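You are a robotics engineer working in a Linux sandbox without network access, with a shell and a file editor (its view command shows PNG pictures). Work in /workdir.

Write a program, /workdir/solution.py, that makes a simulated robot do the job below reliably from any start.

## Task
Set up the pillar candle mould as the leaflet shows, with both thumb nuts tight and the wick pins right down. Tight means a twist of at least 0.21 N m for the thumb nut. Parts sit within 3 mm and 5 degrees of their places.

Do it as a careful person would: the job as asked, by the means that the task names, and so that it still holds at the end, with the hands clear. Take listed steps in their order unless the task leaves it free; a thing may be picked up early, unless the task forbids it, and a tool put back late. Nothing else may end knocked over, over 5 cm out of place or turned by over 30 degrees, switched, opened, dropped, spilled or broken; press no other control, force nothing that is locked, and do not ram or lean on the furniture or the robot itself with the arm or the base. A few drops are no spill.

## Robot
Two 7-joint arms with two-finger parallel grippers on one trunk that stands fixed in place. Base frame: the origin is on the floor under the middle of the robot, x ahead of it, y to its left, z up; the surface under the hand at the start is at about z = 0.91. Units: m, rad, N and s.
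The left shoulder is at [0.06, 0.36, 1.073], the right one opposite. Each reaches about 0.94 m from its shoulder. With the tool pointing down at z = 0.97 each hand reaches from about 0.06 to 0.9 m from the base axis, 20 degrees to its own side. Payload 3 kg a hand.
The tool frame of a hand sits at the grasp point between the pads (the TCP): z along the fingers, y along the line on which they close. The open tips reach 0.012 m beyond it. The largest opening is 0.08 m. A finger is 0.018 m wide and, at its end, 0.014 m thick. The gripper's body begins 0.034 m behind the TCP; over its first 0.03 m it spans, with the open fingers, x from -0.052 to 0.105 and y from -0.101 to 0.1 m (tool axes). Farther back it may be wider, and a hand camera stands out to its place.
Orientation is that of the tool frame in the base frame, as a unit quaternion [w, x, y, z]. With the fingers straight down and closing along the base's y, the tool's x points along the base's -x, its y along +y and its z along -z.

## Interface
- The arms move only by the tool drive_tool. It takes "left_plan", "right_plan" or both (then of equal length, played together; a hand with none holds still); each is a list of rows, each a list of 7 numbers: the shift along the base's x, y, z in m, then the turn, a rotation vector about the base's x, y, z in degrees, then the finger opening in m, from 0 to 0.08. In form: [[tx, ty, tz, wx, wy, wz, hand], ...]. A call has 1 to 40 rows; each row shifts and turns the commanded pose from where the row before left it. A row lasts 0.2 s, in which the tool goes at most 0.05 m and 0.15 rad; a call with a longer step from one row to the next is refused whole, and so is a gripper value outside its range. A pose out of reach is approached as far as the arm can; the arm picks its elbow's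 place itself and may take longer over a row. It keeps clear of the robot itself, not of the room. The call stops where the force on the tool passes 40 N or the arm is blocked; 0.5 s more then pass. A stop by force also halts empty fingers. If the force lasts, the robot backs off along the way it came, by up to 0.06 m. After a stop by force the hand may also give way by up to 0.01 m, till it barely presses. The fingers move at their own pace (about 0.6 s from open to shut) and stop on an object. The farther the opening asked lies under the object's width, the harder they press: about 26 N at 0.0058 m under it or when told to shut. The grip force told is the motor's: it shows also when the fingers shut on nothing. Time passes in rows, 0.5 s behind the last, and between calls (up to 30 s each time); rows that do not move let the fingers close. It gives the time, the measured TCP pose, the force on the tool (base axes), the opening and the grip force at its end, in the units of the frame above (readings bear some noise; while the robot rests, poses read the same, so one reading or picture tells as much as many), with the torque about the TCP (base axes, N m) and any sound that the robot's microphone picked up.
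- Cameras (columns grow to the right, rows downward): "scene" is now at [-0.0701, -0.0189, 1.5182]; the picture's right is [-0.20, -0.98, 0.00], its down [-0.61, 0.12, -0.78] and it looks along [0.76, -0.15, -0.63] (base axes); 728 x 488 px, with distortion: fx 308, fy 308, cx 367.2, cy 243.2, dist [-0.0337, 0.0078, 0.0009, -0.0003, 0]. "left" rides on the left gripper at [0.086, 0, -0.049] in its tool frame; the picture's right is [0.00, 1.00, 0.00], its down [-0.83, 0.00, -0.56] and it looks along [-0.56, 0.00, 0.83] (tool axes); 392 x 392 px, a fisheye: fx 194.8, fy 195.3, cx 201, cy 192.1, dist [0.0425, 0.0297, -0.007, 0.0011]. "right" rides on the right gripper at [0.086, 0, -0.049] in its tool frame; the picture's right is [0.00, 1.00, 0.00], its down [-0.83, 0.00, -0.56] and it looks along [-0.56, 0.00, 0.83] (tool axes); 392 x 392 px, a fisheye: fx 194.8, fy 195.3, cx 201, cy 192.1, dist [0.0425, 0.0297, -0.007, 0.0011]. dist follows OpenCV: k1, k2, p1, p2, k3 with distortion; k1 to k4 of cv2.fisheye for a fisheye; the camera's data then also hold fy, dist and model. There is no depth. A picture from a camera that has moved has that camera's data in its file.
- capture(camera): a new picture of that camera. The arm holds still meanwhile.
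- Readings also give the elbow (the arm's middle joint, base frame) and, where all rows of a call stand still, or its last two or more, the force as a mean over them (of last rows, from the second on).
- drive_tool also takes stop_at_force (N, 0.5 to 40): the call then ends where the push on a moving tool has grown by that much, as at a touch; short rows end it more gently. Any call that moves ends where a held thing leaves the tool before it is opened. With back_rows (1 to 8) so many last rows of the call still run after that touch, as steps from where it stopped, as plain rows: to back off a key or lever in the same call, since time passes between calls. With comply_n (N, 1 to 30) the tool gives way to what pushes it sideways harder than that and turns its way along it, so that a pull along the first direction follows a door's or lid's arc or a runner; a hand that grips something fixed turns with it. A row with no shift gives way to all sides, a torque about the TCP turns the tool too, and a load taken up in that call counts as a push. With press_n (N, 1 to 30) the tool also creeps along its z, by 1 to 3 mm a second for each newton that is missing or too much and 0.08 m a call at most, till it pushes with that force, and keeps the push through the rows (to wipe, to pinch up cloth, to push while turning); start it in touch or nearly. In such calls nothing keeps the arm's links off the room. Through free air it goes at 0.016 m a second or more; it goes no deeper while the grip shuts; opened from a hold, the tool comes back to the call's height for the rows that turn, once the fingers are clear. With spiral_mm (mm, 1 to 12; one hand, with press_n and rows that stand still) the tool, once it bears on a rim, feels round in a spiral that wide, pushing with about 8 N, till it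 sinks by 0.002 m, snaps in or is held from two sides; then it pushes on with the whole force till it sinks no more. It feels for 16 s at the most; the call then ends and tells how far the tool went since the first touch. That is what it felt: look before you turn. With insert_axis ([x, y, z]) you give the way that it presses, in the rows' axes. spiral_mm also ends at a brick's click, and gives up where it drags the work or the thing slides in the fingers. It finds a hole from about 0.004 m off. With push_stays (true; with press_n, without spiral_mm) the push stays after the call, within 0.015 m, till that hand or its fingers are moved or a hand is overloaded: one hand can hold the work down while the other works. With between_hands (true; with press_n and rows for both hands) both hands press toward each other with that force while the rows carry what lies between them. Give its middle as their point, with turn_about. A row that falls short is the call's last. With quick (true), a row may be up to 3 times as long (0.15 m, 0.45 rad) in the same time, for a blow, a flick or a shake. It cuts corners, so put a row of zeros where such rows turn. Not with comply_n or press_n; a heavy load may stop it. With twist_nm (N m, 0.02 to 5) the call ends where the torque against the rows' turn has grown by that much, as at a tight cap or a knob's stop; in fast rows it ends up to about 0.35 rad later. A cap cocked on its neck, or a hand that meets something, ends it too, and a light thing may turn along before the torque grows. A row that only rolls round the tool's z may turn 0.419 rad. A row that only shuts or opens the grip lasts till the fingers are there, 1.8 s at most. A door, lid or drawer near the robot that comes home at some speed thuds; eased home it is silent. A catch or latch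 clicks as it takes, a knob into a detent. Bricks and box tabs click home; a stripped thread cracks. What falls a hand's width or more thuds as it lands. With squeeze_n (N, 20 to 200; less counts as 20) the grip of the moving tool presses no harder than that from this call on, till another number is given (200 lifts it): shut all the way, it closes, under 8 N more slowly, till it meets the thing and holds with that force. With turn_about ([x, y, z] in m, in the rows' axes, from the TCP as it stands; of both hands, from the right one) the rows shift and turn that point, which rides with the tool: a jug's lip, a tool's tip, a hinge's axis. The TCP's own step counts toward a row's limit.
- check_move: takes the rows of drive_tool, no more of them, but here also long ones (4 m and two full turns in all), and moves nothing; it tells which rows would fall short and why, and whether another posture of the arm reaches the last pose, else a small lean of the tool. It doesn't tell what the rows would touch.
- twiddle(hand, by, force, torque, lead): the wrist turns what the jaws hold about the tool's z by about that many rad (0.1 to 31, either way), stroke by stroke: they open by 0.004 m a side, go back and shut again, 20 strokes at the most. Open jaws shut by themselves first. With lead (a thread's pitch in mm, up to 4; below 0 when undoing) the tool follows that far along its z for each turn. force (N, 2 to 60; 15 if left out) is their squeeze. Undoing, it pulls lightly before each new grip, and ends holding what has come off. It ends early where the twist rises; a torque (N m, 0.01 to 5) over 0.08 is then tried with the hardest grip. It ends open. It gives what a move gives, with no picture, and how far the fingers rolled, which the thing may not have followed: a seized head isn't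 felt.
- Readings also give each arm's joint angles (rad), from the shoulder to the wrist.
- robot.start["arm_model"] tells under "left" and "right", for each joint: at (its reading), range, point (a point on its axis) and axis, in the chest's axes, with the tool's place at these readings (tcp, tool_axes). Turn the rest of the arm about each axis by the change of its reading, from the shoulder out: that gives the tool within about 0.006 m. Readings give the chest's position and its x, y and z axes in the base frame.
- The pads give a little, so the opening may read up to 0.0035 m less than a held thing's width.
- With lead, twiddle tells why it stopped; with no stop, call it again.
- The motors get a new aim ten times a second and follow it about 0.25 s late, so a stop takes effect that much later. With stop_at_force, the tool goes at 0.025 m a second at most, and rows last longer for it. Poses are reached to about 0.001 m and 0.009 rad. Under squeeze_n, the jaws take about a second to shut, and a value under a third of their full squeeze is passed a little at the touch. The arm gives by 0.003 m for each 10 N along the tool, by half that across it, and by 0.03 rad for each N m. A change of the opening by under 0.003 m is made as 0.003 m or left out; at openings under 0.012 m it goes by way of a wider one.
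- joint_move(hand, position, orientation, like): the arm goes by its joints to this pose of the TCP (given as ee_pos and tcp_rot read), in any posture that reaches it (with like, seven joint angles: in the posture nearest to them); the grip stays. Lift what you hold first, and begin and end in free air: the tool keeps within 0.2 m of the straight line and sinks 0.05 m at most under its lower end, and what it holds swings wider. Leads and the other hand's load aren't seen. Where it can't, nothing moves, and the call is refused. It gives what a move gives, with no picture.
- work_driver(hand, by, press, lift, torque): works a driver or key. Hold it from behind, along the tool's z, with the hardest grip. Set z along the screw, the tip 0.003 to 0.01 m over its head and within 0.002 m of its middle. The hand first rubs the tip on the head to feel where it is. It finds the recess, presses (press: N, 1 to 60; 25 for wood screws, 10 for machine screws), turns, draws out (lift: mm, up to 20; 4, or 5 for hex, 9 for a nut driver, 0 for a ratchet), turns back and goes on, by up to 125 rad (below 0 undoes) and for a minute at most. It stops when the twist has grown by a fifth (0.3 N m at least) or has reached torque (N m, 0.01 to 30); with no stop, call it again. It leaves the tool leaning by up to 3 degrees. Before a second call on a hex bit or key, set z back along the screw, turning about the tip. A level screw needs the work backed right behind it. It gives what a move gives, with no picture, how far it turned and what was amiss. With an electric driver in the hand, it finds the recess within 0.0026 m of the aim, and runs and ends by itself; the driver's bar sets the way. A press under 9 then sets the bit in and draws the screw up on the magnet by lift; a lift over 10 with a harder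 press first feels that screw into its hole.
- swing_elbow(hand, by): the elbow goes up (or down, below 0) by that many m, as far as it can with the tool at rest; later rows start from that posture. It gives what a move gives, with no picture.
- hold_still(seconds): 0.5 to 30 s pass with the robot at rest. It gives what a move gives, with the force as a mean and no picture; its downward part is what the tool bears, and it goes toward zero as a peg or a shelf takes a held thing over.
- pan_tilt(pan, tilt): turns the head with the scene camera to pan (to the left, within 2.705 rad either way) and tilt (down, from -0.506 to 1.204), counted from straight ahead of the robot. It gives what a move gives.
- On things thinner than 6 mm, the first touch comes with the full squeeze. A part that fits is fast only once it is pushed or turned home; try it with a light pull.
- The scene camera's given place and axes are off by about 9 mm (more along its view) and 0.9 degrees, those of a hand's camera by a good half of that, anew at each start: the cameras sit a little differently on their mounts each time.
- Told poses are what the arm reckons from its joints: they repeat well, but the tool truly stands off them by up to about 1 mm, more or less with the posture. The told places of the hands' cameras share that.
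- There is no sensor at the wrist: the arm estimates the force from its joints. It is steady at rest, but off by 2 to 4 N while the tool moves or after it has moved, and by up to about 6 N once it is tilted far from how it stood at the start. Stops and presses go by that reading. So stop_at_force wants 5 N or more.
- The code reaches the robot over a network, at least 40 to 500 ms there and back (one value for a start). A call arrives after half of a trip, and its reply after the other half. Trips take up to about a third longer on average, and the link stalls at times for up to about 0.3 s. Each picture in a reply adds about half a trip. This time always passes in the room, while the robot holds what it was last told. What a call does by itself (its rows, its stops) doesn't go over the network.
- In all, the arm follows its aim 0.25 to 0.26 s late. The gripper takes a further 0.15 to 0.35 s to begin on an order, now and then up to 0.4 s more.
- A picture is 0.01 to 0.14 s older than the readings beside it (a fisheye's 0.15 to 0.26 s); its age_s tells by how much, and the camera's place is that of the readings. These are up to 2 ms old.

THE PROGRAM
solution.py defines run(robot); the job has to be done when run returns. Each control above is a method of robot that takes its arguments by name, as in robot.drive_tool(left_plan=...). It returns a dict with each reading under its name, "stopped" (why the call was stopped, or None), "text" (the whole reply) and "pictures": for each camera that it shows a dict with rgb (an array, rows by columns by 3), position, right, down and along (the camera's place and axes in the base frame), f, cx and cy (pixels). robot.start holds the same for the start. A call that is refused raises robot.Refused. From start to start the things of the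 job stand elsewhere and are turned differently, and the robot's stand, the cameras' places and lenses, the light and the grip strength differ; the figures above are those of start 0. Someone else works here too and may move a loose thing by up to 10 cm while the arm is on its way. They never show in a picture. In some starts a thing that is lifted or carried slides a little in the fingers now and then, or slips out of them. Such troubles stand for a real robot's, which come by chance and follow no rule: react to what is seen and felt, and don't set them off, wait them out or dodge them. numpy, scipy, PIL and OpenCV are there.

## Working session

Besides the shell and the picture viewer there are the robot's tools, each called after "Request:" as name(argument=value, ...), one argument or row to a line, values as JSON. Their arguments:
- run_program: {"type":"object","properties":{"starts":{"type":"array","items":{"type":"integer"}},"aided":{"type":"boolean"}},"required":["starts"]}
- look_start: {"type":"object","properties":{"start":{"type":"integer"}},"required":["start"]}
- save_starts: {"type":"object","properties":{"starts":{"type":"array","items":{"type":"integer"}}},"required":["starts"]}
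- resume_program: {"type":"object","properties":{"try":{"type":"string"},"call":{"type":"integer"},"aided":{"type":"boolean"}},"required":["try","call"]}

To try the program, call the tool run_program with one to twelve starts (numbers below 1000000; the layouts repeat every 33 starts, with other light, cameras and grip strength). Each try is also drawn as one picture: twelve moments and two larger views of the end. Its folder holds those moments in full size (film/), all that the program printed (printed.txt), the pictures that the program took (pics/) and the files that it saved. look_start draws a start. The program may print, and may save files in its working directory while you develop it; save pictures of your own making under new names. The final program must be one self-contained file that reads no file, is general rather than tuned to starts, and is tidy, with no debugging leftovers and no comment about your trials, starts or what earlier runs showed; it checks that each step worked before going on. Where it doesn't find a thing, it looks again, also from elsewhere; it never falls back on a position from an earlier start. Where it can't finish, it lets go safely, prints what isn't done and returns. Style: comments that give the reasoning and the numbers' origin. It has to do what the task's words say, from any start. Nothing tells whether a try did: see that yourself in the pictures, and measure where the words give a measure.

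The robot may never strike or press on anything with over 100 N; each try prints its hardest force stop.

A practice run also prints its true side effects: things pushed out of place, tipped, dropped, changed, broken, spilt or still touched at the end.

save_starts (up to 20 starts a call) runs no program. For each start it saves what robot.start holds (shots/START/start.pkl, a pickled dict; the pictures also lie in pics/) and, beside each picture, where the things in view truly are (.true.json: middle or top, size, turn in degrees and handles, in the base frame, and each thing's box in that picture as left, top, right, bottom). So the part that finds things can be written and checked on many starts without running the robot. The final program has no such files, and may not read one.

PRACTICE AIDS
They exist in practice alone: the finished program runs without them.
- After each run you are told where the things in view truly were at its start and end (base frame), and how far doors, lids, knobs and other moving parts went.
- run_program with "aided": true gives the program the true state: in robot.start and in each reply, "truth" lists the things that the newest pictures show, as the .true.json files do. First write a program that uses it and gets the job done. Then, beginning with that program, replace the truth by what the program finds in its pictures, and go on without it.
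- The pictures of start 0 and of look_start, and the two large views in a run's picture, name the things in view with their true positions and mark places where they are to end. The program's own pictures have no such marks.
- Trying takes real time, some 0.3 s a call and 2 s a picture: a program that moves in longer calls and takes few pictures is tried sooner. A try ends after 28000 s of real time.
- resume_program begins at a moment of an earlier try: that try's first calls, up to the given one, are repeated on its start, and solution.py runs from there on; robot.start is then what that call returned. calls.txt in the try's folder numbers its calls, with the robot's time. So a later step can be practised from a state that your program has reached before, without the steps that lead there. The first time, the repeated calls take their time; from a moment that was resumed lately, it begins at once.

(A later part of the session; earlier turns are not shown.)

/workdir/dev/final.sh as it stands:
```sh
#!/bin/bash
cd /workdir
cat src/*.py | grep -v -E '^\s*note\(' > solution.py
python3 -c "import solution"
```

```bash
cd /workdir && cat src/40_bench.py
```

```text
# ---------------------------------------------------------------------------------------------
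# Knowing where everything is
# ---------------------------------------------------------------------------------------------
# Viewpoints 0.26 m over the worktop.  They face all ways, which shows up the cameras' offsets.
LOOKOUTS = {"left": [(0.58, 0.10, 1.18, -110, 10, 0), (0.70, 0.10, 1.17, -195, 30, 0)],
            "right": [(0.60, -0.42, 1.18, 0, 0, 0), (0.63, -0.20, 1.18, 5, 0, 0), (0.58, 0.0, 1.18, 20, 0, 0),
                      (0.62, 0.0, 1.17, 120, 15, 0), (0.68, 0.0, 1.17, 205, 30, 0), (0.74, -0.20, 1.17, 190, 30, 0),
                      (0.72, -0.42, 1.17, 175, 30, 0)]}
MORE_LOOKOUTS = [(0.55, -0.50, 1.14, 90, 25, 0), (0.72, -0.45, 1.14, 90, 20, 0), (0.55, -0.25, 1.14, 90, 25, 0),
                 (0.70, -0.18, 1.14, -60, 20, 0), (0.55, 0.0, 1.14, -60, 25, 0), (0.68, 0.02, 1.14, -60, 20, 0)]
# The left hand waits high up and ahead: drawn back, its elbow would swing out towards the wall.
PARK = {"left": np.array([0.46, 0.34, 1.42, -40, 0, 0.0]), "right": np.array([0.36, -0.42, 1.24, 40, 0, 0.0])}
FOUND = 0.66                                       # a look-alike has at most half to two thirds of a part's outline
SEEN = 0.5                                         # a part is where it was thought if this share of it shows
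GONE = 0.3                                         # chance alone finds up to this share


def motions_of(thing):
    return SLIDE_AND_TURN if thing.has_heading else SLIDE


def refined(views, thing, scene, reaches=(6, 4, 2.5, 2), motions=None):
    """A copy of a thing, fitted to the views amid the rest of the scene."""
    copy, lying_pin = thing.moved(thing.p), thing.kind == "pin" and thing.tilt > 80 and motions is None
    motions = SLIDE if lying_pin else motions_of(thing) if motions is None else motions
    fit(views, [([copy], motions)], [other for other in scene if other is not thing] + [copy], reaches)
    if lying_pin:
        turn_to_shaft(views, copy, 12)
    return copy


def joint_support(things):
    return sum(thing.support * thing.sighted for thing in things) / max(sum(thing.sighted for thing in things), 1)


def doubt(thing):
    """The share of its outline that was not found, plus what chance may have done for a short outline."""
    return 1 - thing.support + 1 / np.sqrt(thing.sighted + 1)


def settle_on(wanted, options, known):
    """Let wanted things become the best of the options that show well and are no other thing; give those."""
    found = []
    for option in sorted(options, key=doubt):
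        thing = next((t for t in wanted if t.size == option.size and t not in found), None)
        alike = found + [other for other in known if other.kind == option.kind]
        if thing and option.support > FOUND and all(np.linalg.norm(option.middle - other.middle) > 0.02 for other in alike):
            thing.become(option)
            found.append(thing)
    note('identify', wanted[0].name, ' '.join(f'{o.support:.2f}/{o.sighted:.0f}t{o.tilt:.0f}' + '*' * any(o.p is t.p for t in found) for o in sorted(options, key=doubt)[:len(wanted) + 3]))
    return found


def resting_options(views, wanted, grid, known, tilts):
    """Fitted guesses at the wanted things (all of one colour), resting on the worktop at these tilts."""
    guesses = [thing.resting(np.eye(3)) for thing in wanted if 0 in tilts]     # it may have dropped straight down
    for tilt in tilts:
        pattern = wanted[len(wanted) // 2].resting(turn(X, tilt))
        for _, guess in seek(views, pattern, grid, known, 2 * len(wanted) + 1):
            if guess.kind == "tube":               # told apart by their width alone
                guesses += [tube.centred(guess.middle).resting(guess.R) for tube in wanted]
            elif guess.kind == "pin":
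                turn_to_shaft(views, guess, 180)
                guesses.append(guess)
            else:                                  # the two ends of the plate differ, and those of a lying part
                guesses += [guess.centred(guess.middle, turn(Z, yaw) @ guess.R)
                            for yaw in ((0, 180) if guess.kind == "plate" or tilt == 90 else (0,))]
    return [refined(views, guess, known, (7, 4, 2.5, 2)) for guess in guesses]


def perched_options(views, part, grid, known, rivals):
    """Fitted guesses at a part that rests on other things, at any height and tilt, away from its rivals."""
    spots = [spot for height in np.arange(0.008, 0.15, 0.012)
             for spot in seek(views, part.centred(np.array([0, 0, TABLE + height]), np.eye(3)), grid, rivals, 2)]
    tilts = (25, 50, 90, 135) if part.solids[0].round else (15,)
    turns = [np.eye(3), turn(X, 180)] + [turn(turn(Z, yaw) @ X, tilt) for tilt in tilts for yaw in range(0, 360, 45)]
    options = [refined(views, guess.centred(guess.middle, R @ guess.R), known, (9, 6, 4), ANY_MOTION)
               for _, guess in sorted(spots, key=lambda spot: -spot[0])[:4] for R in turns]
    options = [refined(views, option, known, (4, 2.5, 2, 2), ANY_MOTION) for option in sorted(options, key=doubt)[:12]]
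    return [option for option in options if option.heights()[0] > TABLE - 0.004]


class Bench:
    """The arms, and all that is known of the things on the worktop."""

    def __init__(self, robot):
        self.arms = {side: Arm(robot, side) for side in SHOULDER}
        self.hand = self.arms["right"]             # the one that assembles
        self.busy = self.hand                      # the one that moved last
        self.plate, self.bar, self.holder, self.leaflet = (Thing(kind) for kind in ("plate", "bar", "holder", "leaflet"))
        self.cones, self.tubes = ([Thing(kind, size) for size in SIZES] for kind in ("cone", "tube"))
        self.nuts, self.pins = [Thing("nut") for _ in STUD_AT], [Thing("pin") for _ in SIZES]
        self.order = self.cones + self.tubes + [self.bar] + self.nuts + self.pins      # the leaflet's
        for parts, height in ((self.cones, CONE_SEAT), (self.tubes, TUBE_SEAT), (self.pins, PIN_SEAT)):
            for part, size in zip(parts, SIZES):
                part.seat = np.array([POCKET_AT[size], 0, height])
        self.bar.seat = np.array([0, 0, BAR_SEAT])
        for nut, x in zip(self.nuts, STUD_AT):
            nut.seat = np.array([x, 0, NUT_SEAT + THREAD])
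        self.scene = []                            # everything whose place is known
        self.stack = [self.plate]                  # the plate and what has been put on it
        self.grid = Map()

    def balls(self, without=()):
        return np.vstack([thing.cloud() for thing in self.scene if thing not in without])

    def loose(self):
        return [part for part in self.order if part in self.scene and part not in self.stack and part.kind != "pin"]

    def seated(self, part):
        return part.moved(self.plate.world(part.seat), self.plate.R)

    def add_to_stack(self, part):
        part.become(self.seated(part))
        self.stack.append(part)
        if part.kind in ("cone", "pin"):           # it hides the rim of its hole
            (self.plate if part.kind == "cone" else self.bar).rims.pop(part.seat[0], None)

    def forget(self, thing):
        self.scene = [other for other in self.scene if other is not thing]
        self.stack = [other for other in self.stack if other is not thing or other is self.plate]

    def park(self, arm):
        if np.linalg.norm((arm.aim - PARK[arm.side])[:3]) > 0.02:
            arm.travel(PARK[arm.side], self.balls([arm.held]))

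    def use(self, arm):
        """The arms take turns over the worktop."""
        if arm is not self.busy:
            self.park(self.busy)
            self.busy = arm

    @staticmethod
    def tour(arm, poses):
        """Pictures from poses that lie so high that nothing needs to be known of the things."""
        views = []
        for pose in poses:
            arm.go(np.array(pose, float), rest=2, opening=0.08)
            views.append(arm.look())
        return views

    def look_from(self, arm, poses):
        """Pictures from the poses, raised as far as the things demand and drawn in as far as the arm does."""
        self.use(arm)
        views, balls = [], self.balls()
        for wish in np.array(poses, float):
            for pose in (within_reach(arm.side, wish + rise * UP) for rise in (0, 0.03, 0.06, 0.1, 0.14)):
                if clearance(arm.side, pose, HAND_BODY + finger_boxes(0.08), balls) > 0.015:
                    arm.travel(pose, balls, 0.08)
                    views.append(arm.look())
                    break
        return views

    def look_round(self, point, height):
        """Four pictures of a place from all round, by the right hand if it reaches: the left arm would have to cross it."""
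        point = np.append(point[:2], height)
        arm = self.arms["right" if point[1] < 0 or np.linalg.norm((point - SHOULDER["right"])[:2]) < 0.835 else "left"]
        return self.look_from(arm, [(*point, middle_yaw(arm.side, point) + yaw, lean, 0)
                                    for yaw, lean in ((135, 20), (55, 10), (-25, -10), (-115, 15))])

    def survey(self):
        """Find every thing, and with them the true seats of both hand cameras."""
        left, right = self.arms["left"], self.arms["right"]
        mounts = [left.mount, right.mount]
        views = [View(arm.robot.start["pictures"][arm.side], arm.pose[:3], arm.width, arm.mount) for arm in (left, right)]
        views += self.tour(left, LOOKOUTS["left"])
        left.go(PARK["left"])
        views += self.tour(right, LOOKOUTS["right"])
        marks = []
        for thing in self.cones + [self.bar, self.holder]:     # bold colours show even through a cm of error
            marks += [guess for score, guess in seek(views, thing, self.grid, marks) if score > 0.4]
        fit(views, [([mark], motions_of(mark)) for mark in marks], marks, (14, 10, 7, 5, 3, 2), mounts)
        self.grid.find_top(views)
        self.find_all(views, self.grid)
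        if self.missing():
            views += self.tour(right, MORE_LOOKOUTS)
            self.find_all(views, self.grid)
        if self.missing():
            raise GiveUp(f"I cannot find the {self.missing()}")
        views += self.look_round(self.plate.p, OVERHEAD + 0.015)                       # it takes every part
        parts = [thing for thing in self.scene if thing is not self.leaflet]
        fit(views, [([thing], motions_of(thing)) for thing in parts], self.scene, (4, 3, 2, 2), mounts)
        note('mounts', left.mount, right.mount)

    def missing(self):
        things = [self.leaflet, self.holder, self.plate] + self.order
        return ", ".join(thing.name for thing in things if thing not in self.scene)

    def find_all(self, views, grid, fallen=False):
        """Add to the scene whatever is missing from it and shows in the views."""
        if self.leaflet not in self.scene and (leaflet := find_leaflet(views)):
            self.leaflet.become(leaflet)
            self.scene.append(self.leaflet)
        for things in [[cone] for cone in self.cones] + [[self.bar], [self.holder], [self.plate], self.nuts, self.tubes, self.pins]:
            if wanted := [thing for thing in things if thing not in self.scene]:
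                kind = things[0].kind
                tilts = (0,) * (kind != "pin") + FALLEN.get(kind, ()) * fallen
                options = resting_options(views, wanted, grid, self.scene, tilts)
                if kind == "pin" and self.holder in self.scene:
                    pins = [Thing("pin", None, self.holder.world(foot), self.holder.R @ turn(Z, 90)) for foot in PINS_IN_HOLDER]
                    options += [refined(views, pin, self.scene) for pin in pins]
                self.scene += settle_on(wanted, options, self.scene)
            for part in things:
                if fallen and part in self.order and part not in self.scene:
                    self.find_perched(views, grid, part)

    def find_perched(self, views, grid, part):
        """A part that is not on the worktop may have fallen onto its own seat, or else onto the other things."""
        seat = self.seated(part)
        was_over_seat = np.linalg.norm((part.p - seat.p)[:2]) < 0.05           # else a likeness there is its neighbours'
        on_seat = refined(views, seat, self.scene, (3, 2, 2), SLIDE)
        rivals = [thing for thing in self.scene if thing not in self.stack or thing.kind == part.kind]
        options = perched_options(views, part, grid, self.scene, rivals) + [refined(views, seat, self.scene, motions=ANY_MOTION)]
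        self.scene += settle_on([part], [option for option in options if option.sighted > 50], self.scene)
        # A fit that is free to tilt always does a little better than the truth.
        enough = max(SEEN, part.support - 0.15) if part in self.scene else SEEN
        note('seat?', part.name, on_seat.support, on_seat.sighted, (on_seat.p - seat.p) * 1000, enough)
        if was_over_seat and on_seat.support > enough and on_seat.sighted > 50 and np.linalg.norm(on_seat.p - seat.p) < 0.002:
            self.scene += [part] * (part not in self.scene)
            self.add_to_stack(part)
        elif part in self.scene and part.kind == "nut":        # so stubby an outline says little of the tilt
            known = [thing for thing in self.scene if thing is not part]
            flats = [part.resting(turn(X, tilt)) for tilt in (0, 180)]
            on_plate = min((refined(views, flat.moved(flat.p + PLATE_HEIGHT * Z), known) for flat in flats), key=doubt)
            if on_plate.support > enough:
                part.become(on_plate)

    def find_again(self):
        """Look about, first round the hand and then everywhere, for whatever is not where it was thought."""
        views, stack_found = [], False
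        for poses in (None, LOOKOUTS["right"], MORE_LOOKOUTS):
            views += self.look_from(self.hand, poses) if poses else self.look_round(self.busy.pose, 1.13)
            if stack_found := self.find_stack(views):
                self.review(views)
                unknown = [part for part in self.order if part not in self.scene]
                self.find_all(views, self.grid, fallen=True)
                for part in unknown:
                    views += self.look_closer(part) if part in self.scene else []
                if not self.missing():
                    return
        raise GiveUp(f"I cannot find the {self.missing() if stack_found else 'plate'}")

    def look_closer(self, part):
        """How a part lies, and whether it is that part at all, shows only from close by.  Gives the pictures."""
        unseen = TABLE + TUBE_HEIGHT * any(tube not in self.scene for tube in self.tubes)      # a lost tube may stand anywhere
        views = self.look_round(part.middle, max(part.heights()[1], unseen) + 0.04)
        as_thought, (x, y, _) = refined(views, part, self.scene), part.middle
        self.forget(part)
        self.find_all(views, Map((x - 0.15, x + 0.15, y - 0.15, y + 0.15)), fallen=True)
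        note('closer', part.name, as_thought.support, as_thought.sighted, part.middle, part.tilt)
        if part not in self.scene and as_thought.support > (GONE + SEEN) / 2:
            part.become(as_thought)
            self.scene.append(part)
        elif part in self.scene and part not in self.stack:
            part.become(min(part, as_thought, key=doubt))
        return views

    def review(self, views):
        """Forget the things that the views should show but do not, and correct the places of the loose ones."""
        for thing in self.order[::-1] + [self.holder]:         # from the top of the stack down
            if thing not in self.scene or self.is_pinned(thing):
                continue
            on_seat = thing in self.stack
            copy = refined(views, thing, self.scene, (4, 2.5, 2), LIFT if on_seat else None)
            if copy.sighted > 30 and copy.support < (GONE if on_seat else SEEN):
                note('gone', thing.name, copy.support, copy.sighted)
                self.forget(thing)
            elif copy.support > FOUND and copy.sighted > 50 and not on_seat:
                thing.become(copy)

    def is_pinned(self, thing):
        """A part that a later one holds in place can only move with the whole stack."""
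        later = {"cone": "tube", "tube": "bar", "bar": "nut"}.get(thing.kind)
        return thing in self.stack and any(other.kind == later and other.size in (None, thing.size) for other in self.stack)

    def fitted_stack(self, views, copies, leaders, reaches, motions=SLIDE_AND_TURN):
        """Fit copies of the stack's parts as one body, going by the leaders; give them and their support."""
        others = [thing for thing in self.scene if thing not in self.stack]
        leaders = [copies[self.stack.index(leader)] for leader in leaders]
        before = leaders[0].moved(leaders[0].p)
        fit(views, [(leaders, motions)], others + copies, reaches)
        # Seen in a row, the clear tubes blur into one another; the plate and the bar show all the same.
        solid = [copy for copy in leaders if copy.kind not in ("cone", "tube")]
        support = max(joint_support(leaders), joint_support(solid) * (sum(copy.sighted for copy in solid) > 30))
        return [copy if copy in leaders else copy.carried(before, leaders[0]) for copy in copies], support

    def stack_guesses(self, views):
        """Lists of (part, a guess at it) to go by: the plate where it was, then the bold parts where they show."""
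        yield [(self.plate, self.plate)]
        for anchor in [thing for thing in (self.bar, self.cones[0], self.plate) if thing in self.stack]:
            guesses = [guess.centred(guess.middle, turn(Z, yaw) @ guess.R) for _, guess in seek(views, anchor, self.grid, [], 2)
                       for yaw in ((0, 180) if anchor.has_heading else range(-48, 49, 8))]
            yield [(anchor, guess) for guess in guesses if guess.R[:, 0] @ anchor.R[:, 0] >= 0]

    def find_stack(self, views):
        """Find the plate with all that is on it.  False if it should show and does not."""
        for attempt, guesses in enumerate(self.stack_guesses(views)):
            # If the bar has not led to it, the bar may have come off, and with it all that came later.
            leaders = [thing for thing in self.stack if attempt < 2 or thing.kind in ("plate", "cone", "tube")]
            fits = [self.fitted_stack(views, [thing.carried(*guess) for thing in self.stack], leaders, (9, 6, 4, 2.5, 2))
                    for guess in guesses]
            copies, support = max(fits, key=lambda result: result[1])
            note('find stack', support, (copies[0].p - self.plate.p) * 1000, heading((copies[0].R @ self.plate.R.T)[:, 0]))
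            if support > SEEN:
                for thing, copy in zip(self.stack, copies):
                    thing.become(copy)
                return True
            if not attempt and sum(copy.sighted for copy in copies) < 30:              # it is out of sight
                return True
        return False

    def sight_stack(self, view, part):
        """Bring the stack's place up to date for work on a part.  Seen from the hand's present posture, the arm's errors cancel."""
        leaders = [self.bar] if part.kind == "pin" else self.stack             # a pin has to meet the bar, and that has play
        # The bar in the hand hides all but the plate's long sides, which say nothing of a shift along them.
        motions = np.array([[*self.plate.R[:, 1], 0, 0, 0], [0, 0, 0, *Z]]) if self.hand.held is self.bar else SLIDE_AND_TURN
        for reaches in ((6, 4, 2.5, 2), (20, 12, 7, 4, 2)):
            copies, support = self.fitted_stack([view], [thing.moved(thing.p) for thing in self.stack], leaders, reaches, motions)
            note('stack', (copies[0].p - self.plate.p)[:2] * 1000, heading((copies[0].R @ self.plate.R.T)[:, 0]), support, sum(c.sighted for c in copies))
            if support > (0.45 if np.linalg.norm(copies[0].p - self.plate.p) > 0.002 else GONE):
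                for thing, copy in zip(self.stack, copies):
                    thing.become(copy)
                return
        if sum(copy.sighted for copy in copies) > 30:
            raise Mishap("the plate is not where it was")

    def free_places(self, part, pattern):
        """Copies of the pattern on bare worktop, for a part: first those that are far from all else and easy to reach."""
        others = [thing for thing in self.scene if thing is not part]
        taken = np.zeros_like(self.grid.top)
        for thing in others:
            cells = np.round((thing.cloud()[:, :2] - self.grid.xy[0, 0]) / CELL).astype(np.int32)
            cv2.fillConvexPoly(taken, cv2.convexHull(cells), 1)
        gap = CELL * cv2.distanceTransform(1 - taken, cv2.DIST_L2, 5)
        gap = np.minimum(gap, self.grid.distance(self.plate) - 0.03)               # the hand has to work there
        # No further right or back than the things have shown the worktop to be flat; 1 cm in from its edges.
        flat = self.grid.top & (self.grid.xy[..., 1] > min(thing.p[1] for thing in others)) & (self.grid.xy[..., 0] < self.leaflet.p[0] - 0.02)
        gap = np.minimum(gap, 3 * (CELL * cv2.distanceTransform(flat.astype(np.uint8), cv2.DIST_L2, 5) - 0.01))
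        spots, options = self.grid.xy[::8, ::8].reshape(-1, 2), []
        for yaw in range(0, 1 if not pattern.has_heading else 360 if pattern.kind == "pin" else 180, 15):
            skin = pattern.centred(np.zeros(3), turn(Z, yaw) @ pattern.R).cloud()[::3, :2]
            least = sample(gap.astype(np.float32), (spots[:, None] + skin - self.grid.xy[0, 0]) / CELL).min(1)
            far = np.linalg.norm(spots - SHOULDER["right"][:2], axis=1)
            merit = np.minimum(least, 0.05) - 0.3 * np.maximum(far - 0.72, 0) - 0.03 * np.linalg.norm(spots - part.p[:2], axis=1)
            options += [(m, spot, yaw) for m, spot, room in zip(merit, spots, least) if room > 0.008]
        return (pattern.centred(np.append(spot, pattern.middle[2]), turn(Z, yaw) @ pattern.R)
                for _, spot, yaw in sorted(options, key=lambda option: -option[0]))
```

```bash
cd /workdir && cat src/60_job.py
```

```text
# ---------------------------------------------------------------------------------------------
# The job
# ---------------------------------------------------------------------------------------------
ASKED_TWIST = 0.21                 # N m, from the task
TIGHT_TWIST = ASKED_TWIST + 0.04   # with the scatter of its measure
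AMPLE_TWIST = 0.45                 # N m: with much more, the whole mould would turn on the worktop
GIVE = np.degrees(0.03)            # by so much the arm yields for each N m, as described
# Where to try next, along the hand's x and y, if a part meets the rim.  The camera looks along x,
# so it is least sure that way.  The chamfers catch from 1.2 mm off, which a honeycomb of 2 mm
# covers.  A pin that has swung in the fingers by 6 degrees has its tip 12 mm off.
NUDGES = np.array([(0, 0), (2, 0), (-2, 0), (1, 1), (1, -1), (-1, 1), (-1, -1), (4, 0), (-4, 0), (3, 1), (3, -1)]) * [0.001, 0.0017]
PIN_NUDGES = np.array([(x, y) for y, most in ((0, 4), (1, 2), (-1, 2), (2, 1), (-2, 1))
                       for x in sorted(range(-most, most + 1), key=abs)]) * [0.003, 0.0025]


class Job(Bench):
    def __init__(self, robot):
        super().__init__(robot)
        self.origin = None         # where the held part was taken from, and at what yaw
        self.twists = []           # what the nuts hold, once they have been tightened
        self.idle = [0.0]          # the torques told while a nut spins freely: their mean is the reading's offset

    def work(self):
        """Assemble; after a mishap, free the hand, look what has become of things and go on from there."""
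        self.survey()
        for mishaps in range(20):
            try:
                if mishaps:
                    self.put_back()
                    self.find_again()
                for part in islice(iter(self.next_part, None), 30):    # twelve parts; some may have to go on twice
                    if part.kind == "pin" and not self.twists:
                        self.clamp()
                    if part is self.tubes[0]:
                        self.free_the_bar()
                    self.fit_part(part)
                return
            except Mishap as mishap:
                print(f"Trying again: {mishap}.")
                note('MISHAP', mishap)
                self.forget(mishap.lost)
        raise GiveUp("too much keeps going wrong")

    def next_part(self):
        return next((part for part in self.order if part not in self.stack), None)

    # ---- moving parts about on the worktop

    def take(self, part, grasp):
        """Pick a part up, looking at it from just above and again from between the open fingers."""
        arm, planned = self.arms[grasp.side], part.moved(part.p)
        above = (part.heights()[1] + 0.03 - grasp.pose[2]) * UP

        def pose():
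            """The grasp goes along with the part as that is seen more exactly."""
            turned = heading((part.R @ planned.R.T)[:, 0])
            return np.append(part.world(planned.local(grasp.pose[:3])), grasp.pose[3:]) + turned * YAW

        part.failed.append(grasp.pose)             # until it holds: after a mishap, another grasp is tried
        self.use(arm)
        arm.travel(within_reach(arm.side, pose() + above), self.balls(), opening_for(part, True))
        self.sight(arm.look(), part, (12, 7, 4, 2))
        arm.go(within_reach(arm.side, pose() + above))
        if not arm.feel(pose(), 0.005, 8):
            raise Mishap(f"the fingers met something beside the {part.name}")
        if part.tilt < 25:         # from here, a lying part is seen end on
            self.sight(arm.look(), part, (8, 5, 3, 2))
        arm.settle(pose())
        arm.fingers(0.0, squeeze_n=GRIPS[part.kind].squeeze)
        note('grip', part.name, arm.side, grasp.room, pose()[3:], arm.width)
        if not -0.0045 < arm.width - part.width < 0.002:       # the pads give by up to 3.5 mm
            arm.fingers(opening_for(part, True))
            raise Mishap(f"the fingers did not close on the {part.name}")
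        part.failed.pop()
        view = arm.look()
        part.become(gripped(part, view.tcp, view.tool))
        along_pads = np.append(np.cross(view.tool[:, 1], Z), [0, 0, 0])[None]
        copy = refined([view], part, self.scene, motions=along_pads if part.tilt > 25 else None)
        if copy.support > SEEN and copy.sighted > 20:          # the pads hide nearly all of a pin's head
            part.become(copy)
        if part.kind == "pin" and part.tilt > 25:              # the pads do not square up so short a head
            turn_to_shaft([view], part, 6)
        self.origin = part.moved(part.p), arm.pose[3]
        arm.held, arm.hold = part, hold_of(part, view.tcp, view.tool)
        note('hold', arm.hold[0] * 1000, copy.support, copy.sighted)
        arm.go(within_reach(arm.side, arm.aim + (0.05 if part.kind == "pin" else 0.02) * UP), stride=0.015)

    def sight(self, view, part, reaches):
        """Correct a part's place.  Glare or shadow may hide most of its outline; that will do if it has not moved."""
        copy = refined([view], part, self.scene, reaches)
        note('sight', part.name, (copy.p - part.p)[:2] * 1000, copy.support, copy.sighted)
        if copy.support < GONE or np.linalg.norm(copy.middle - part.middle) > (0.012 if copy.support > SEEN else 0.003):
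            raise Mishap(f"the {part.name} is not where it was", part)
        part.become(copy)

    def check_hold(self, arm, view):
        """Allow for it if the part has slid along the pads.  Over the other parts, only a clear outline counts."""
        part = arm.held
        motions = [[*view.tool[:, 0], 0, 0, 0], [*view.tool[:, 1], 0, 0, 0]] + [[0, 0, 0, *view.tool[:, 2]]] * (part.kind == "bar")
        copy = refined([view], part, self.scene, (9, 6, 4, 2), np.array(motions))
        slid = (copy.p - part.p) @ view.tool[:, 0]
        note('held', part.name, (copy.p - part.p) @ view.tool * 1000, copy.support, copy.sighted, arm.width)
        if copy.support > 0.75 and abs(slid) > 0.0012:
            arm.hold = (arm.hold[0] + slid * X, arm.hold[1])
            arm.carry(view.tool)

    def let_go(self, arm, rise):
        part, arm.held = arm.held, None
        arm.fingers(opening_for(part, False))
        arm.go(within_reach(arm.side, arm.aim + rise * UP), stride=0.012, rest=2)

    def set_down(self, arm, place, yaw):
        """Put the held part at a place on the worktop, feeling for it."""
        part = arm.held
        pose = put_pose(arm.side, arm.hold, place, yaw)
        drops = place.heights()[0] > TABLE + 0.002
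        part.failed.append(pose)                   # until the hand is over it
        arm.travel(within_reach(arm.side, pose + (0.05 if part.kind == "pin" else 0.03) * UP), self.balls([part]))
        part.failed.pop()
        if arm.feel(pose + 0.008 * UP, 0.005, 7) and arm.feel(pose + 0.001 * UP, 0.0015, 5) and not drops:
            arm.go(pose - 0.006 * UP, stride=0.0015, stop_at_force=5)
        note('set down', part.name, place.p, place.tilt, (arm.pose - pose)[2])
        self.let_go(arm, 0.05)
        if stands(place):
            part.become(part.moved(place.p, turn(Z, heading(part.R[:, 0]))))
            self.sight(arm.look(), part, (14, 8, 4, 2))
        else:                      # it may tip or roll either way
            self.forget(part)
            self.find_again()

    def put_back(self):
        if self.busy.held:
            self.set_down(self.busy, *self.origin)

    def find_place(self, part, take, pattern, keep_clear):
        """(place, yaw) to set a part down so that the right hand can take it later, off the keep_clear grasps."""
        now, later = self.balls([part]), self.balls_at_turn_of(part, leave=False)
        best = TIGHT, None, None
        for place in islice(self.free_places(part, pattern), 400):
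            if not any(in_the_way(place, grasp, 0.08, 0.008) for grasp in keep_clear):
                put = best_put(take.side, take.hold, place, now, 0.02)
                if put and put.room > best[0]:
                    rested = place if part.kind == "pin" else place.resting(place.R if stands(place) else np.eye(3))
                    again = next((grasp for lean in GRIPS[part.kind].leans[:3] for grasp in takes("right", rested, lean, later)), None)
                    if again and min(put.room, again.room) > best[0]:
                        best = min(put.room, again.room), place, put.pose[3]
                if best[0] > 2 * SNUG:
                    break
        if best[1] is None:
            raise GiveUp(f"there is no room to set the {part.name} down")
        return best[1:]

    def ferry(self, part, keep_clear=(), depth=0):
        """Move a part to a handier place, first moving what stands in the way of that."""
        plan = any_grasp(part, self.balls([part]))
        if (plan is None or plan[0] < SNUG) and depth < 2 and (ideal := self.uncover(part)):
            self.make_way(part, [ideal[1], *keep_clear], depth + 1)
            plan = any_grasp(part, self.balls([part]))
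        if plan is None:
            raise GiveUp(f"neither hand can get at the {part.name}")
        _, take, pattern = plan
        place, yaw = self.find_place(part, take, pattern, keep_clear)
        note('FERRY', part.name, take.side, take.pose, take.room, 'to', place.p, place.tilt, yaw)
        self.take(part, take)
        self.set_down(self.arms[take.side], place, yaw)

    def make_way(self, part, grasps, depth):
        """Move the loose parts that the first of the grasps would touch out of the way of them all."""
        for other in self.loose():
            if other is not part and in_the_way(other, grasps[0], opening_for(part, True), 0.003):
                self.ferry(other, grasps, depth)

    def uncover(self, part):
        """The best way to move a part, were the loose ones gone, or None.

        If it has fallen too near the mould for that, the mould comes apart again from the top, unless a nut has bitten.
        """
        def best(without=()):
            return any_grasp(part, self.balls([part, *self.loose(), *without]))

        bitten = any(nut in self.stack and self.gap(nut) < THREAD - 0.0005 for nut in self.nuts)
        while (plan := best()) is None or plan[0] < 0:
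            upper = [other for other in self.order if other in self.stack and other.kind != "cone"]
            if bitten or not upper or not (bare := best(upper)) or (plan and bare[0] < plan[0] + SNUG):
                break
            self.stack.remove(upper[-1])
            self.ferry(upper[-1], [bare[1]], 1)
        return plan

    def balls_at_turn_of(self, part, leave=True):
        """The room once the parts before this one are on their seats; unless they leave, they count twice."""
        earlier = [other for other in self.order[:self.order.index(part)] if other not in self.stack]
        return np.vstack([self.balls([part] + earlier * leave)] + [self.seated(other).cloud() for other in earlier])

    def free_the_bar(self):
        """The hand spans 10 cm either side of the bar; if the tubes will stand within that, move it now."""
        plan = direct_plan(self.bar, self.seated(self.bar), self.balls_at_turn_of(self.bar))
        if plan is None or plan[0] < 2 * SNUG:
            self.ferry(self.bar)

    # ---- fitting parts

    def fit_part(self, part):
        """Take a part to its seat.  One that has fallen, or is hard to get at, goes to a better place first."""
        del part.failed[:-3]                       # the older failures may have been bad luck
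        for moves in range(6):
            seat, balls = self.seated(part), self.balls([part])
            plan = direct_plan(part, seat, balls) if stands(part) or part.kind == "pin" else None
            if plan and (plan[0] > SNUG or moves > 1 or part.kind == "pin"):
                if part is self.bar:               # once in the hand, it hides the stack
                    self.sight_stack(self.look_over(part, plan[2].pose), part)
                self.take(part, plan[1])
                return self.insert(part, plan[2].pose[3])
            put, ideal = (usual_put(seat, GRIPS[part.kind].leans[0], room) for room in (balls, self.balls([part, *self.loose()])))
            if ideal and (put is None or put.room < min(SNUG, ideal.room)):
                self.make_way(part, [ideal], 0)
            else:
                self.ferry(part)
            if part is not self.next_part():       # it has fallen onto its seat, or others have had to come off
                return
        raise GiveUp(f"the hand has no room to fit the {part.name}")

    def look_over(self, part, pose):
        """A picture from well above the pose in which a part is seated."""
        self.use(self.hand)
        self.hand.travel(within_reach("right", pose + (GRIPS[part.kind].entry + 0.025) * UP), self.balls([self.hand.held]))
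        return self.hand.look()

    def insert(self, part, yaw):
        """Lower the held part onto its seat, and see that it stays there."""
        arm, view = self.hand, self.look_over(part, self.seat_pose(yaw))
        part.failed.append(self.seat_pose(yaw))    # until it is down
        self.check_hold(arm, view)
        self.sight_stack(view, part)
        if not self.feel_way_in(part, yaw):
            raise Mishap(f"the {part.name} does not go in")
        part.failed.pop()
        self.let_go(arm, 0.045)
        self.add_to_stack(part)
        view = arm.look()
        self.sight_stack(view, part)
        copy = refined([view], part, self.scene, motions=LIFT)
        note('PLACED', part.name, (copy.p - part.p)[2] * 1000, copy.support, copy.sighted)
        if copy.support < GONE or (copy.support > SEEN and abs(copy.p[2] - part.p[2]) > 0.003):
            raise Mishap(f"the {part.name} does not sit on its seat", part)

    def seat_pose(self, yaw):
        return put_pose("right", self.hand.hold, self.seated(self.hand.held), yaw)

    def feel_way_in(self, part, yaw):
        """Try where the seat is seen to be, then round about it, stopping at each touch.  True once the part is down."""
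        arm, entry, bottomed = self.hand, GRIPS[part.kind].entry, 0
        nudges = list(PIN_NUDGES if part.kind == "pin" else NUDGES)
        while nudges:
            if not arm.feel(self.seat_pose(yaw) + (entry + 0.004) * UP, 0.004, 8):
                return False
            self.sight_stack(arm.look(), part)
            pose, nudge = self.seat_pose(yaw), np.append(turn(Z, yaw)[:2, :2] @ nudges[0], np.zeros(4))
            arm.settle(pose + nudge + (entry + 0.003) * UP)
            short = self.press_home(arm, pose, entry, nudge * (part.kind == "pin"))
            note('insert', part.name, nudge[:2] * 1000, 'short', short * 1000, (arm.pose - pose)[:2] * 1000)
            # If it goes in twice and stops a little short each time, it has slid down in the fingers.
            # A pin's tip is in the cone for the last 19 mm, and drops the rest by itself.
            if short < min(entry - 0.0025, 0.008):
                bottomed += 1
            else:
                nudges.pop(0)
            if short < (0.016 if part.kind == "pin" else 0.0015) or bottomed > 1:
                return True
            arm.go(arm.aim + (entry + 0.005 - short) * UP, stride=0.008)
        return False

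    @staticmethod
    def press_home(arm, pose, entry, swing):
        """Go down to the height of pose until something bears 6 N; give how far short of it the hand is left.

        A stop takes 0.25 s, so the rows are short where a touch is to be expected: at the entry and at the seat.
        Once a pin's tip is in its hole, the hand goes back by swing, which sets the pin upright again.
        """
        def lower(height, stride, force):
            return arm.go(arm.aim + (pose[2] + height - arm.pose[2]) * UP, stride=stride, rest=1, stop_at_force=force)

        free = lower(max(entry - 0.006, 0), 0.0015, 6)
        if free and swing.any():
            arm.go(arm.aim - swing, stride=0.002, rest=1)
        if free and entry > 0.02:
            free = lower(0.008, 0.004, 8)
        if free:
            lower(-0.0015, 0.0015, 6)
        for radius in (0.0008, 0.0012, 0.0016):
            short = arm.pose[2] - pose[2]
            if not 0.001 < short < entry - 0.0025:
                break
            # It is in but has caught: bear on it (3 mm make 10 N) and go round a small circle.
            note('rubs', short * 1000)
            middle = arm.aim - min(short + 0.001, 0.003) * UP
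            ring = [middle + np.append(radius * turn(Z, angle) @ X, [0, 0, 0]) for angle in range(0, 361, 45)]
            arm.follow([middle] + ring + [middle], stop_at_force=20)
            lower(-0.0015, 0.0015, 6)
        return arm.pose[2] - pose[2]

    # ---- the thumb nuts

    def clamp(self):
        """Run both nuts down and tighten them by turns: one tightened alone levers the bar up."""
        for nut in self.nuts:
            self.run_down(nut)
        for nut in self.nuts[::-1]:
            self.wind(nut, 20, 20, 0)
        twists, held = {nut: 0.0 for nut in self.nuts}, 0
        for nut in self.nuts * 4:  # the stack may still settle, so go on until neither nut turns any more
            turned, twist = self.wind(nut, 45, 4, 32)
            held = held + 1 if turned < 45 else 0              # the next corner is up to 30 degrees away
            twists[nut] = max(twists[nut] * bool(held), twist)
            if held >= 2 and min(twists.values()) > TIGHT_TWIST:
                break
        self.twists = list(twists.values())
        print("The nuts hold " + " and ".join(f"{twist:.2f}" for twist in self.twists) + " N m.")

    def go_to_nut(self, nut):
        """Bring the open fingers round a nut on its stud, wound back for a stroke; give the stroke's angle."""
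        def pose(yaw):
            """The fingertips 4 mm over the nut's foot: one that caught the bar would tip the mould over."""
            return grasp_pose(nut, yaw, 0) + 0.002 * UP

        arm, opening = self.hand, opening_for(nut, False)
        yaws = middle_yaw("right", nut.p) + np.arange(YAW_RANGE - 4, -YAW_RANGE, -8.0)
        boxes, balls = HAND_BODY + finger_boxes(opening), self.balls([nut, self.bar, self.plate])
        free = "".join("+" if clearance("right", pose(yaw), boxes, balls) > 0.002 else " " for yaw in yaws)
        longest = max(free.split(" "), key=len)
        if len(longest) < 10:
            raise GiveUp("there is no room to turn a nut")
        yaw = yaws[free.index(longest)]
        self.use(arm)
        if np.linalg.norm(arm.pose[:2] - nut.p[:2]) < 0.006 and arm.pose[2] < nut.p[2] + 0.02:
            arm.go(arm.aim + NUT_HEIGHT * UP, rest=1)          # the TCP wanders by 2 mm as the hand spins
            arm.spin(yaw - arm.aim[3])
        else:
            arm.travel(pose(yaw) + 0.035 * UP, self.balls(), opening)
            self.sight_stack(arm.look(), nut)
        if not arm.feel(pose(yaw), 0.005, 8):
            raise Mishap("the fingers met something beside a nut")
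        view = arm.look()
        self.sight_stack(view, nut)
        copy = refined([view], nut, self.scene, (8, 5, 3, 2), LIFT)
        if copy.support < GONE:
            raise Mishap("a nut does not show on its stud")
        # Counted turns give its height to 0.2 mm, the picture to 3 mm; but only that shows if it has not followed.
        nut.p = np.append(nut.p[:2], np.clip(nut.p[2], copy.p[2] - 0.003, copy.p[2] + 0.003))
        note('nut', self.nuts.index(nut), self.gap(copy) * 1000, copy.support, copy.sighted, 8.0 * (len(longest) - 1), 'count', self.gap(nut) * 1000)
        arm.go(arm.aim + (pose(yaw) - arm.pose) * [1, 1, 1, 0, 0, 0])
        return 8 * (len(longest) - 1)

    def gap(self, nut):
        return nut.p[2] - self.bar.p[2] - BAR_HEIGHT

    def run_down(self, nut):
        """Spin a nut down in long strokes, of 1 mm each, until it is 0.8 mm over the bar.

        It must not touch yet: the bar would rock on the nearest tube, and its far end rise by 14 times as much.
        """
        arm = self.hand
        for _ in range(30):
            sweep = self.go_to_nut(nut)
            degrees = min(sweep, (self.gap(nut) - 0.0008) / PITCH * 360)
            if degrees < 90:
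                return
            sink = PITCH * degrees / 360
            arm.fingers(0.0, squeeze_n=20)
            arm.go(arm.aim - sink / 2 * UP)        # a turning row may not shift: push a little first, pull a little last
            arm.spin(-degrees)
            self.idle.append(arm.twist)
            note('stroke', degrees, arm.twist, (arm.pose - arm.aim)[3])
            arm.fingers(opening_for(nut, False))
            nut.p = nut.p - sink * Z
        raise GiveUp("a nut does not run down its stud")

    def wind(self, nut, squeeze, step, onward):
        """Turn a nut in steps until it stands still, then the hand onward; give the turn till then and the peak twist.

        The nut has twelve flats.  Once it stands still the pads ride up its corners, which gives the most
        twist that the grip can, and parts the fingers by 0.5 to 0.9 mm; their gauge has steps of up to 0.4 mm.
        """
        arm, total = self.hand, 0
        for _ in range(4):         # strokes enough even if the count of turns is 3 mm out
            sweep = self.go_to_nut(nut)
            arm.spin(-8, rest=1)                   # shows how far the joint lags with no load
            slack = (arm.pose - arm.aim)[3]
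            arm.fingers(0.0, squeeze_n=squeeze)
            widths, twists, stopped = [arm.width], [0.0], None
            for turned in range(step, sweep - 8, step):
                arm.spin(-step, rest=1)
                widths.append(arm.width)
                # The told torque scatters by 0.09 N m; how far the arm yields is a second measure.
                twists.append((arm.twist - np.mean(self.idle) + ((arm.pose - arm.aim)[3] - slack) / GIVE) / 2)
                ample = min(twists[-2:]) > AMPLE_TWIST
                if stopped is None and (ample or arm.width > min(widths) + 0.00025):
                    stopped = turned
                if ample or (stopped and turned >= stopped + onward):
                    break
            arm.fingers(opening_for(nut, False))
            note('wind', self.nuts.index(nut), squeeze, stopped, ' '.join(f'{t * 100:.0f}/{w * 1e4 - 280:.0f}' for t, w in zip(twists, widths)))
            total += stopped or sweep
            if stopped:
                break
        return total, np.convolve(twists, [0.5, 0.5], "valid").max()

    # ---- the end

    def withdraw(self):
        """Leave nothing in the fingers, and the hands clear."""
        for step in (self.put_back, lambda: self.busy.held and self.let_go(self.busy, 0.05), lambda: self.park(self.busy)):
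            try:
                step()
            except Exception as trouble:           # the later steps are due all the same
                print(f"While withdrawing: {trouble}.")


def run(robot):
    job = Job(robot)
    try:
        job.work()
    except Exception as trouble:                   # whatever it is, the hands have to let go and get clear
        print(f"Stopping: {trouble}.")
        note('GIVE UP', traceback.format_exc())
    if job.scene:
        job.withdraw()
    undone = [part.name for part in job.order if part not in job.stack]
    undone += ["tightening the nuts"] * int(min(job.twists, default=0) < ASKED_TWIST)
    print("Not done: " + ", ".join(undone) if undone else "The mould is set up.")
```

```bash
cd /workdir && dev/final.sh && grep -n -E "note\(|traceback|truth|open\(|imwrite|start [0-9]|trial" solution.py; wc -l solution.py; rm -rf bak/src_057; cp -r src bak/src_057; cp solution.py bak/final_057.py; python3 -m pyflakes solution.py 2>&1 | head
```

```text
1061:        # A fit that is free to tilt always does a little better than the truth.
1839 solution.py
python3.13: No module named pyflakes
```

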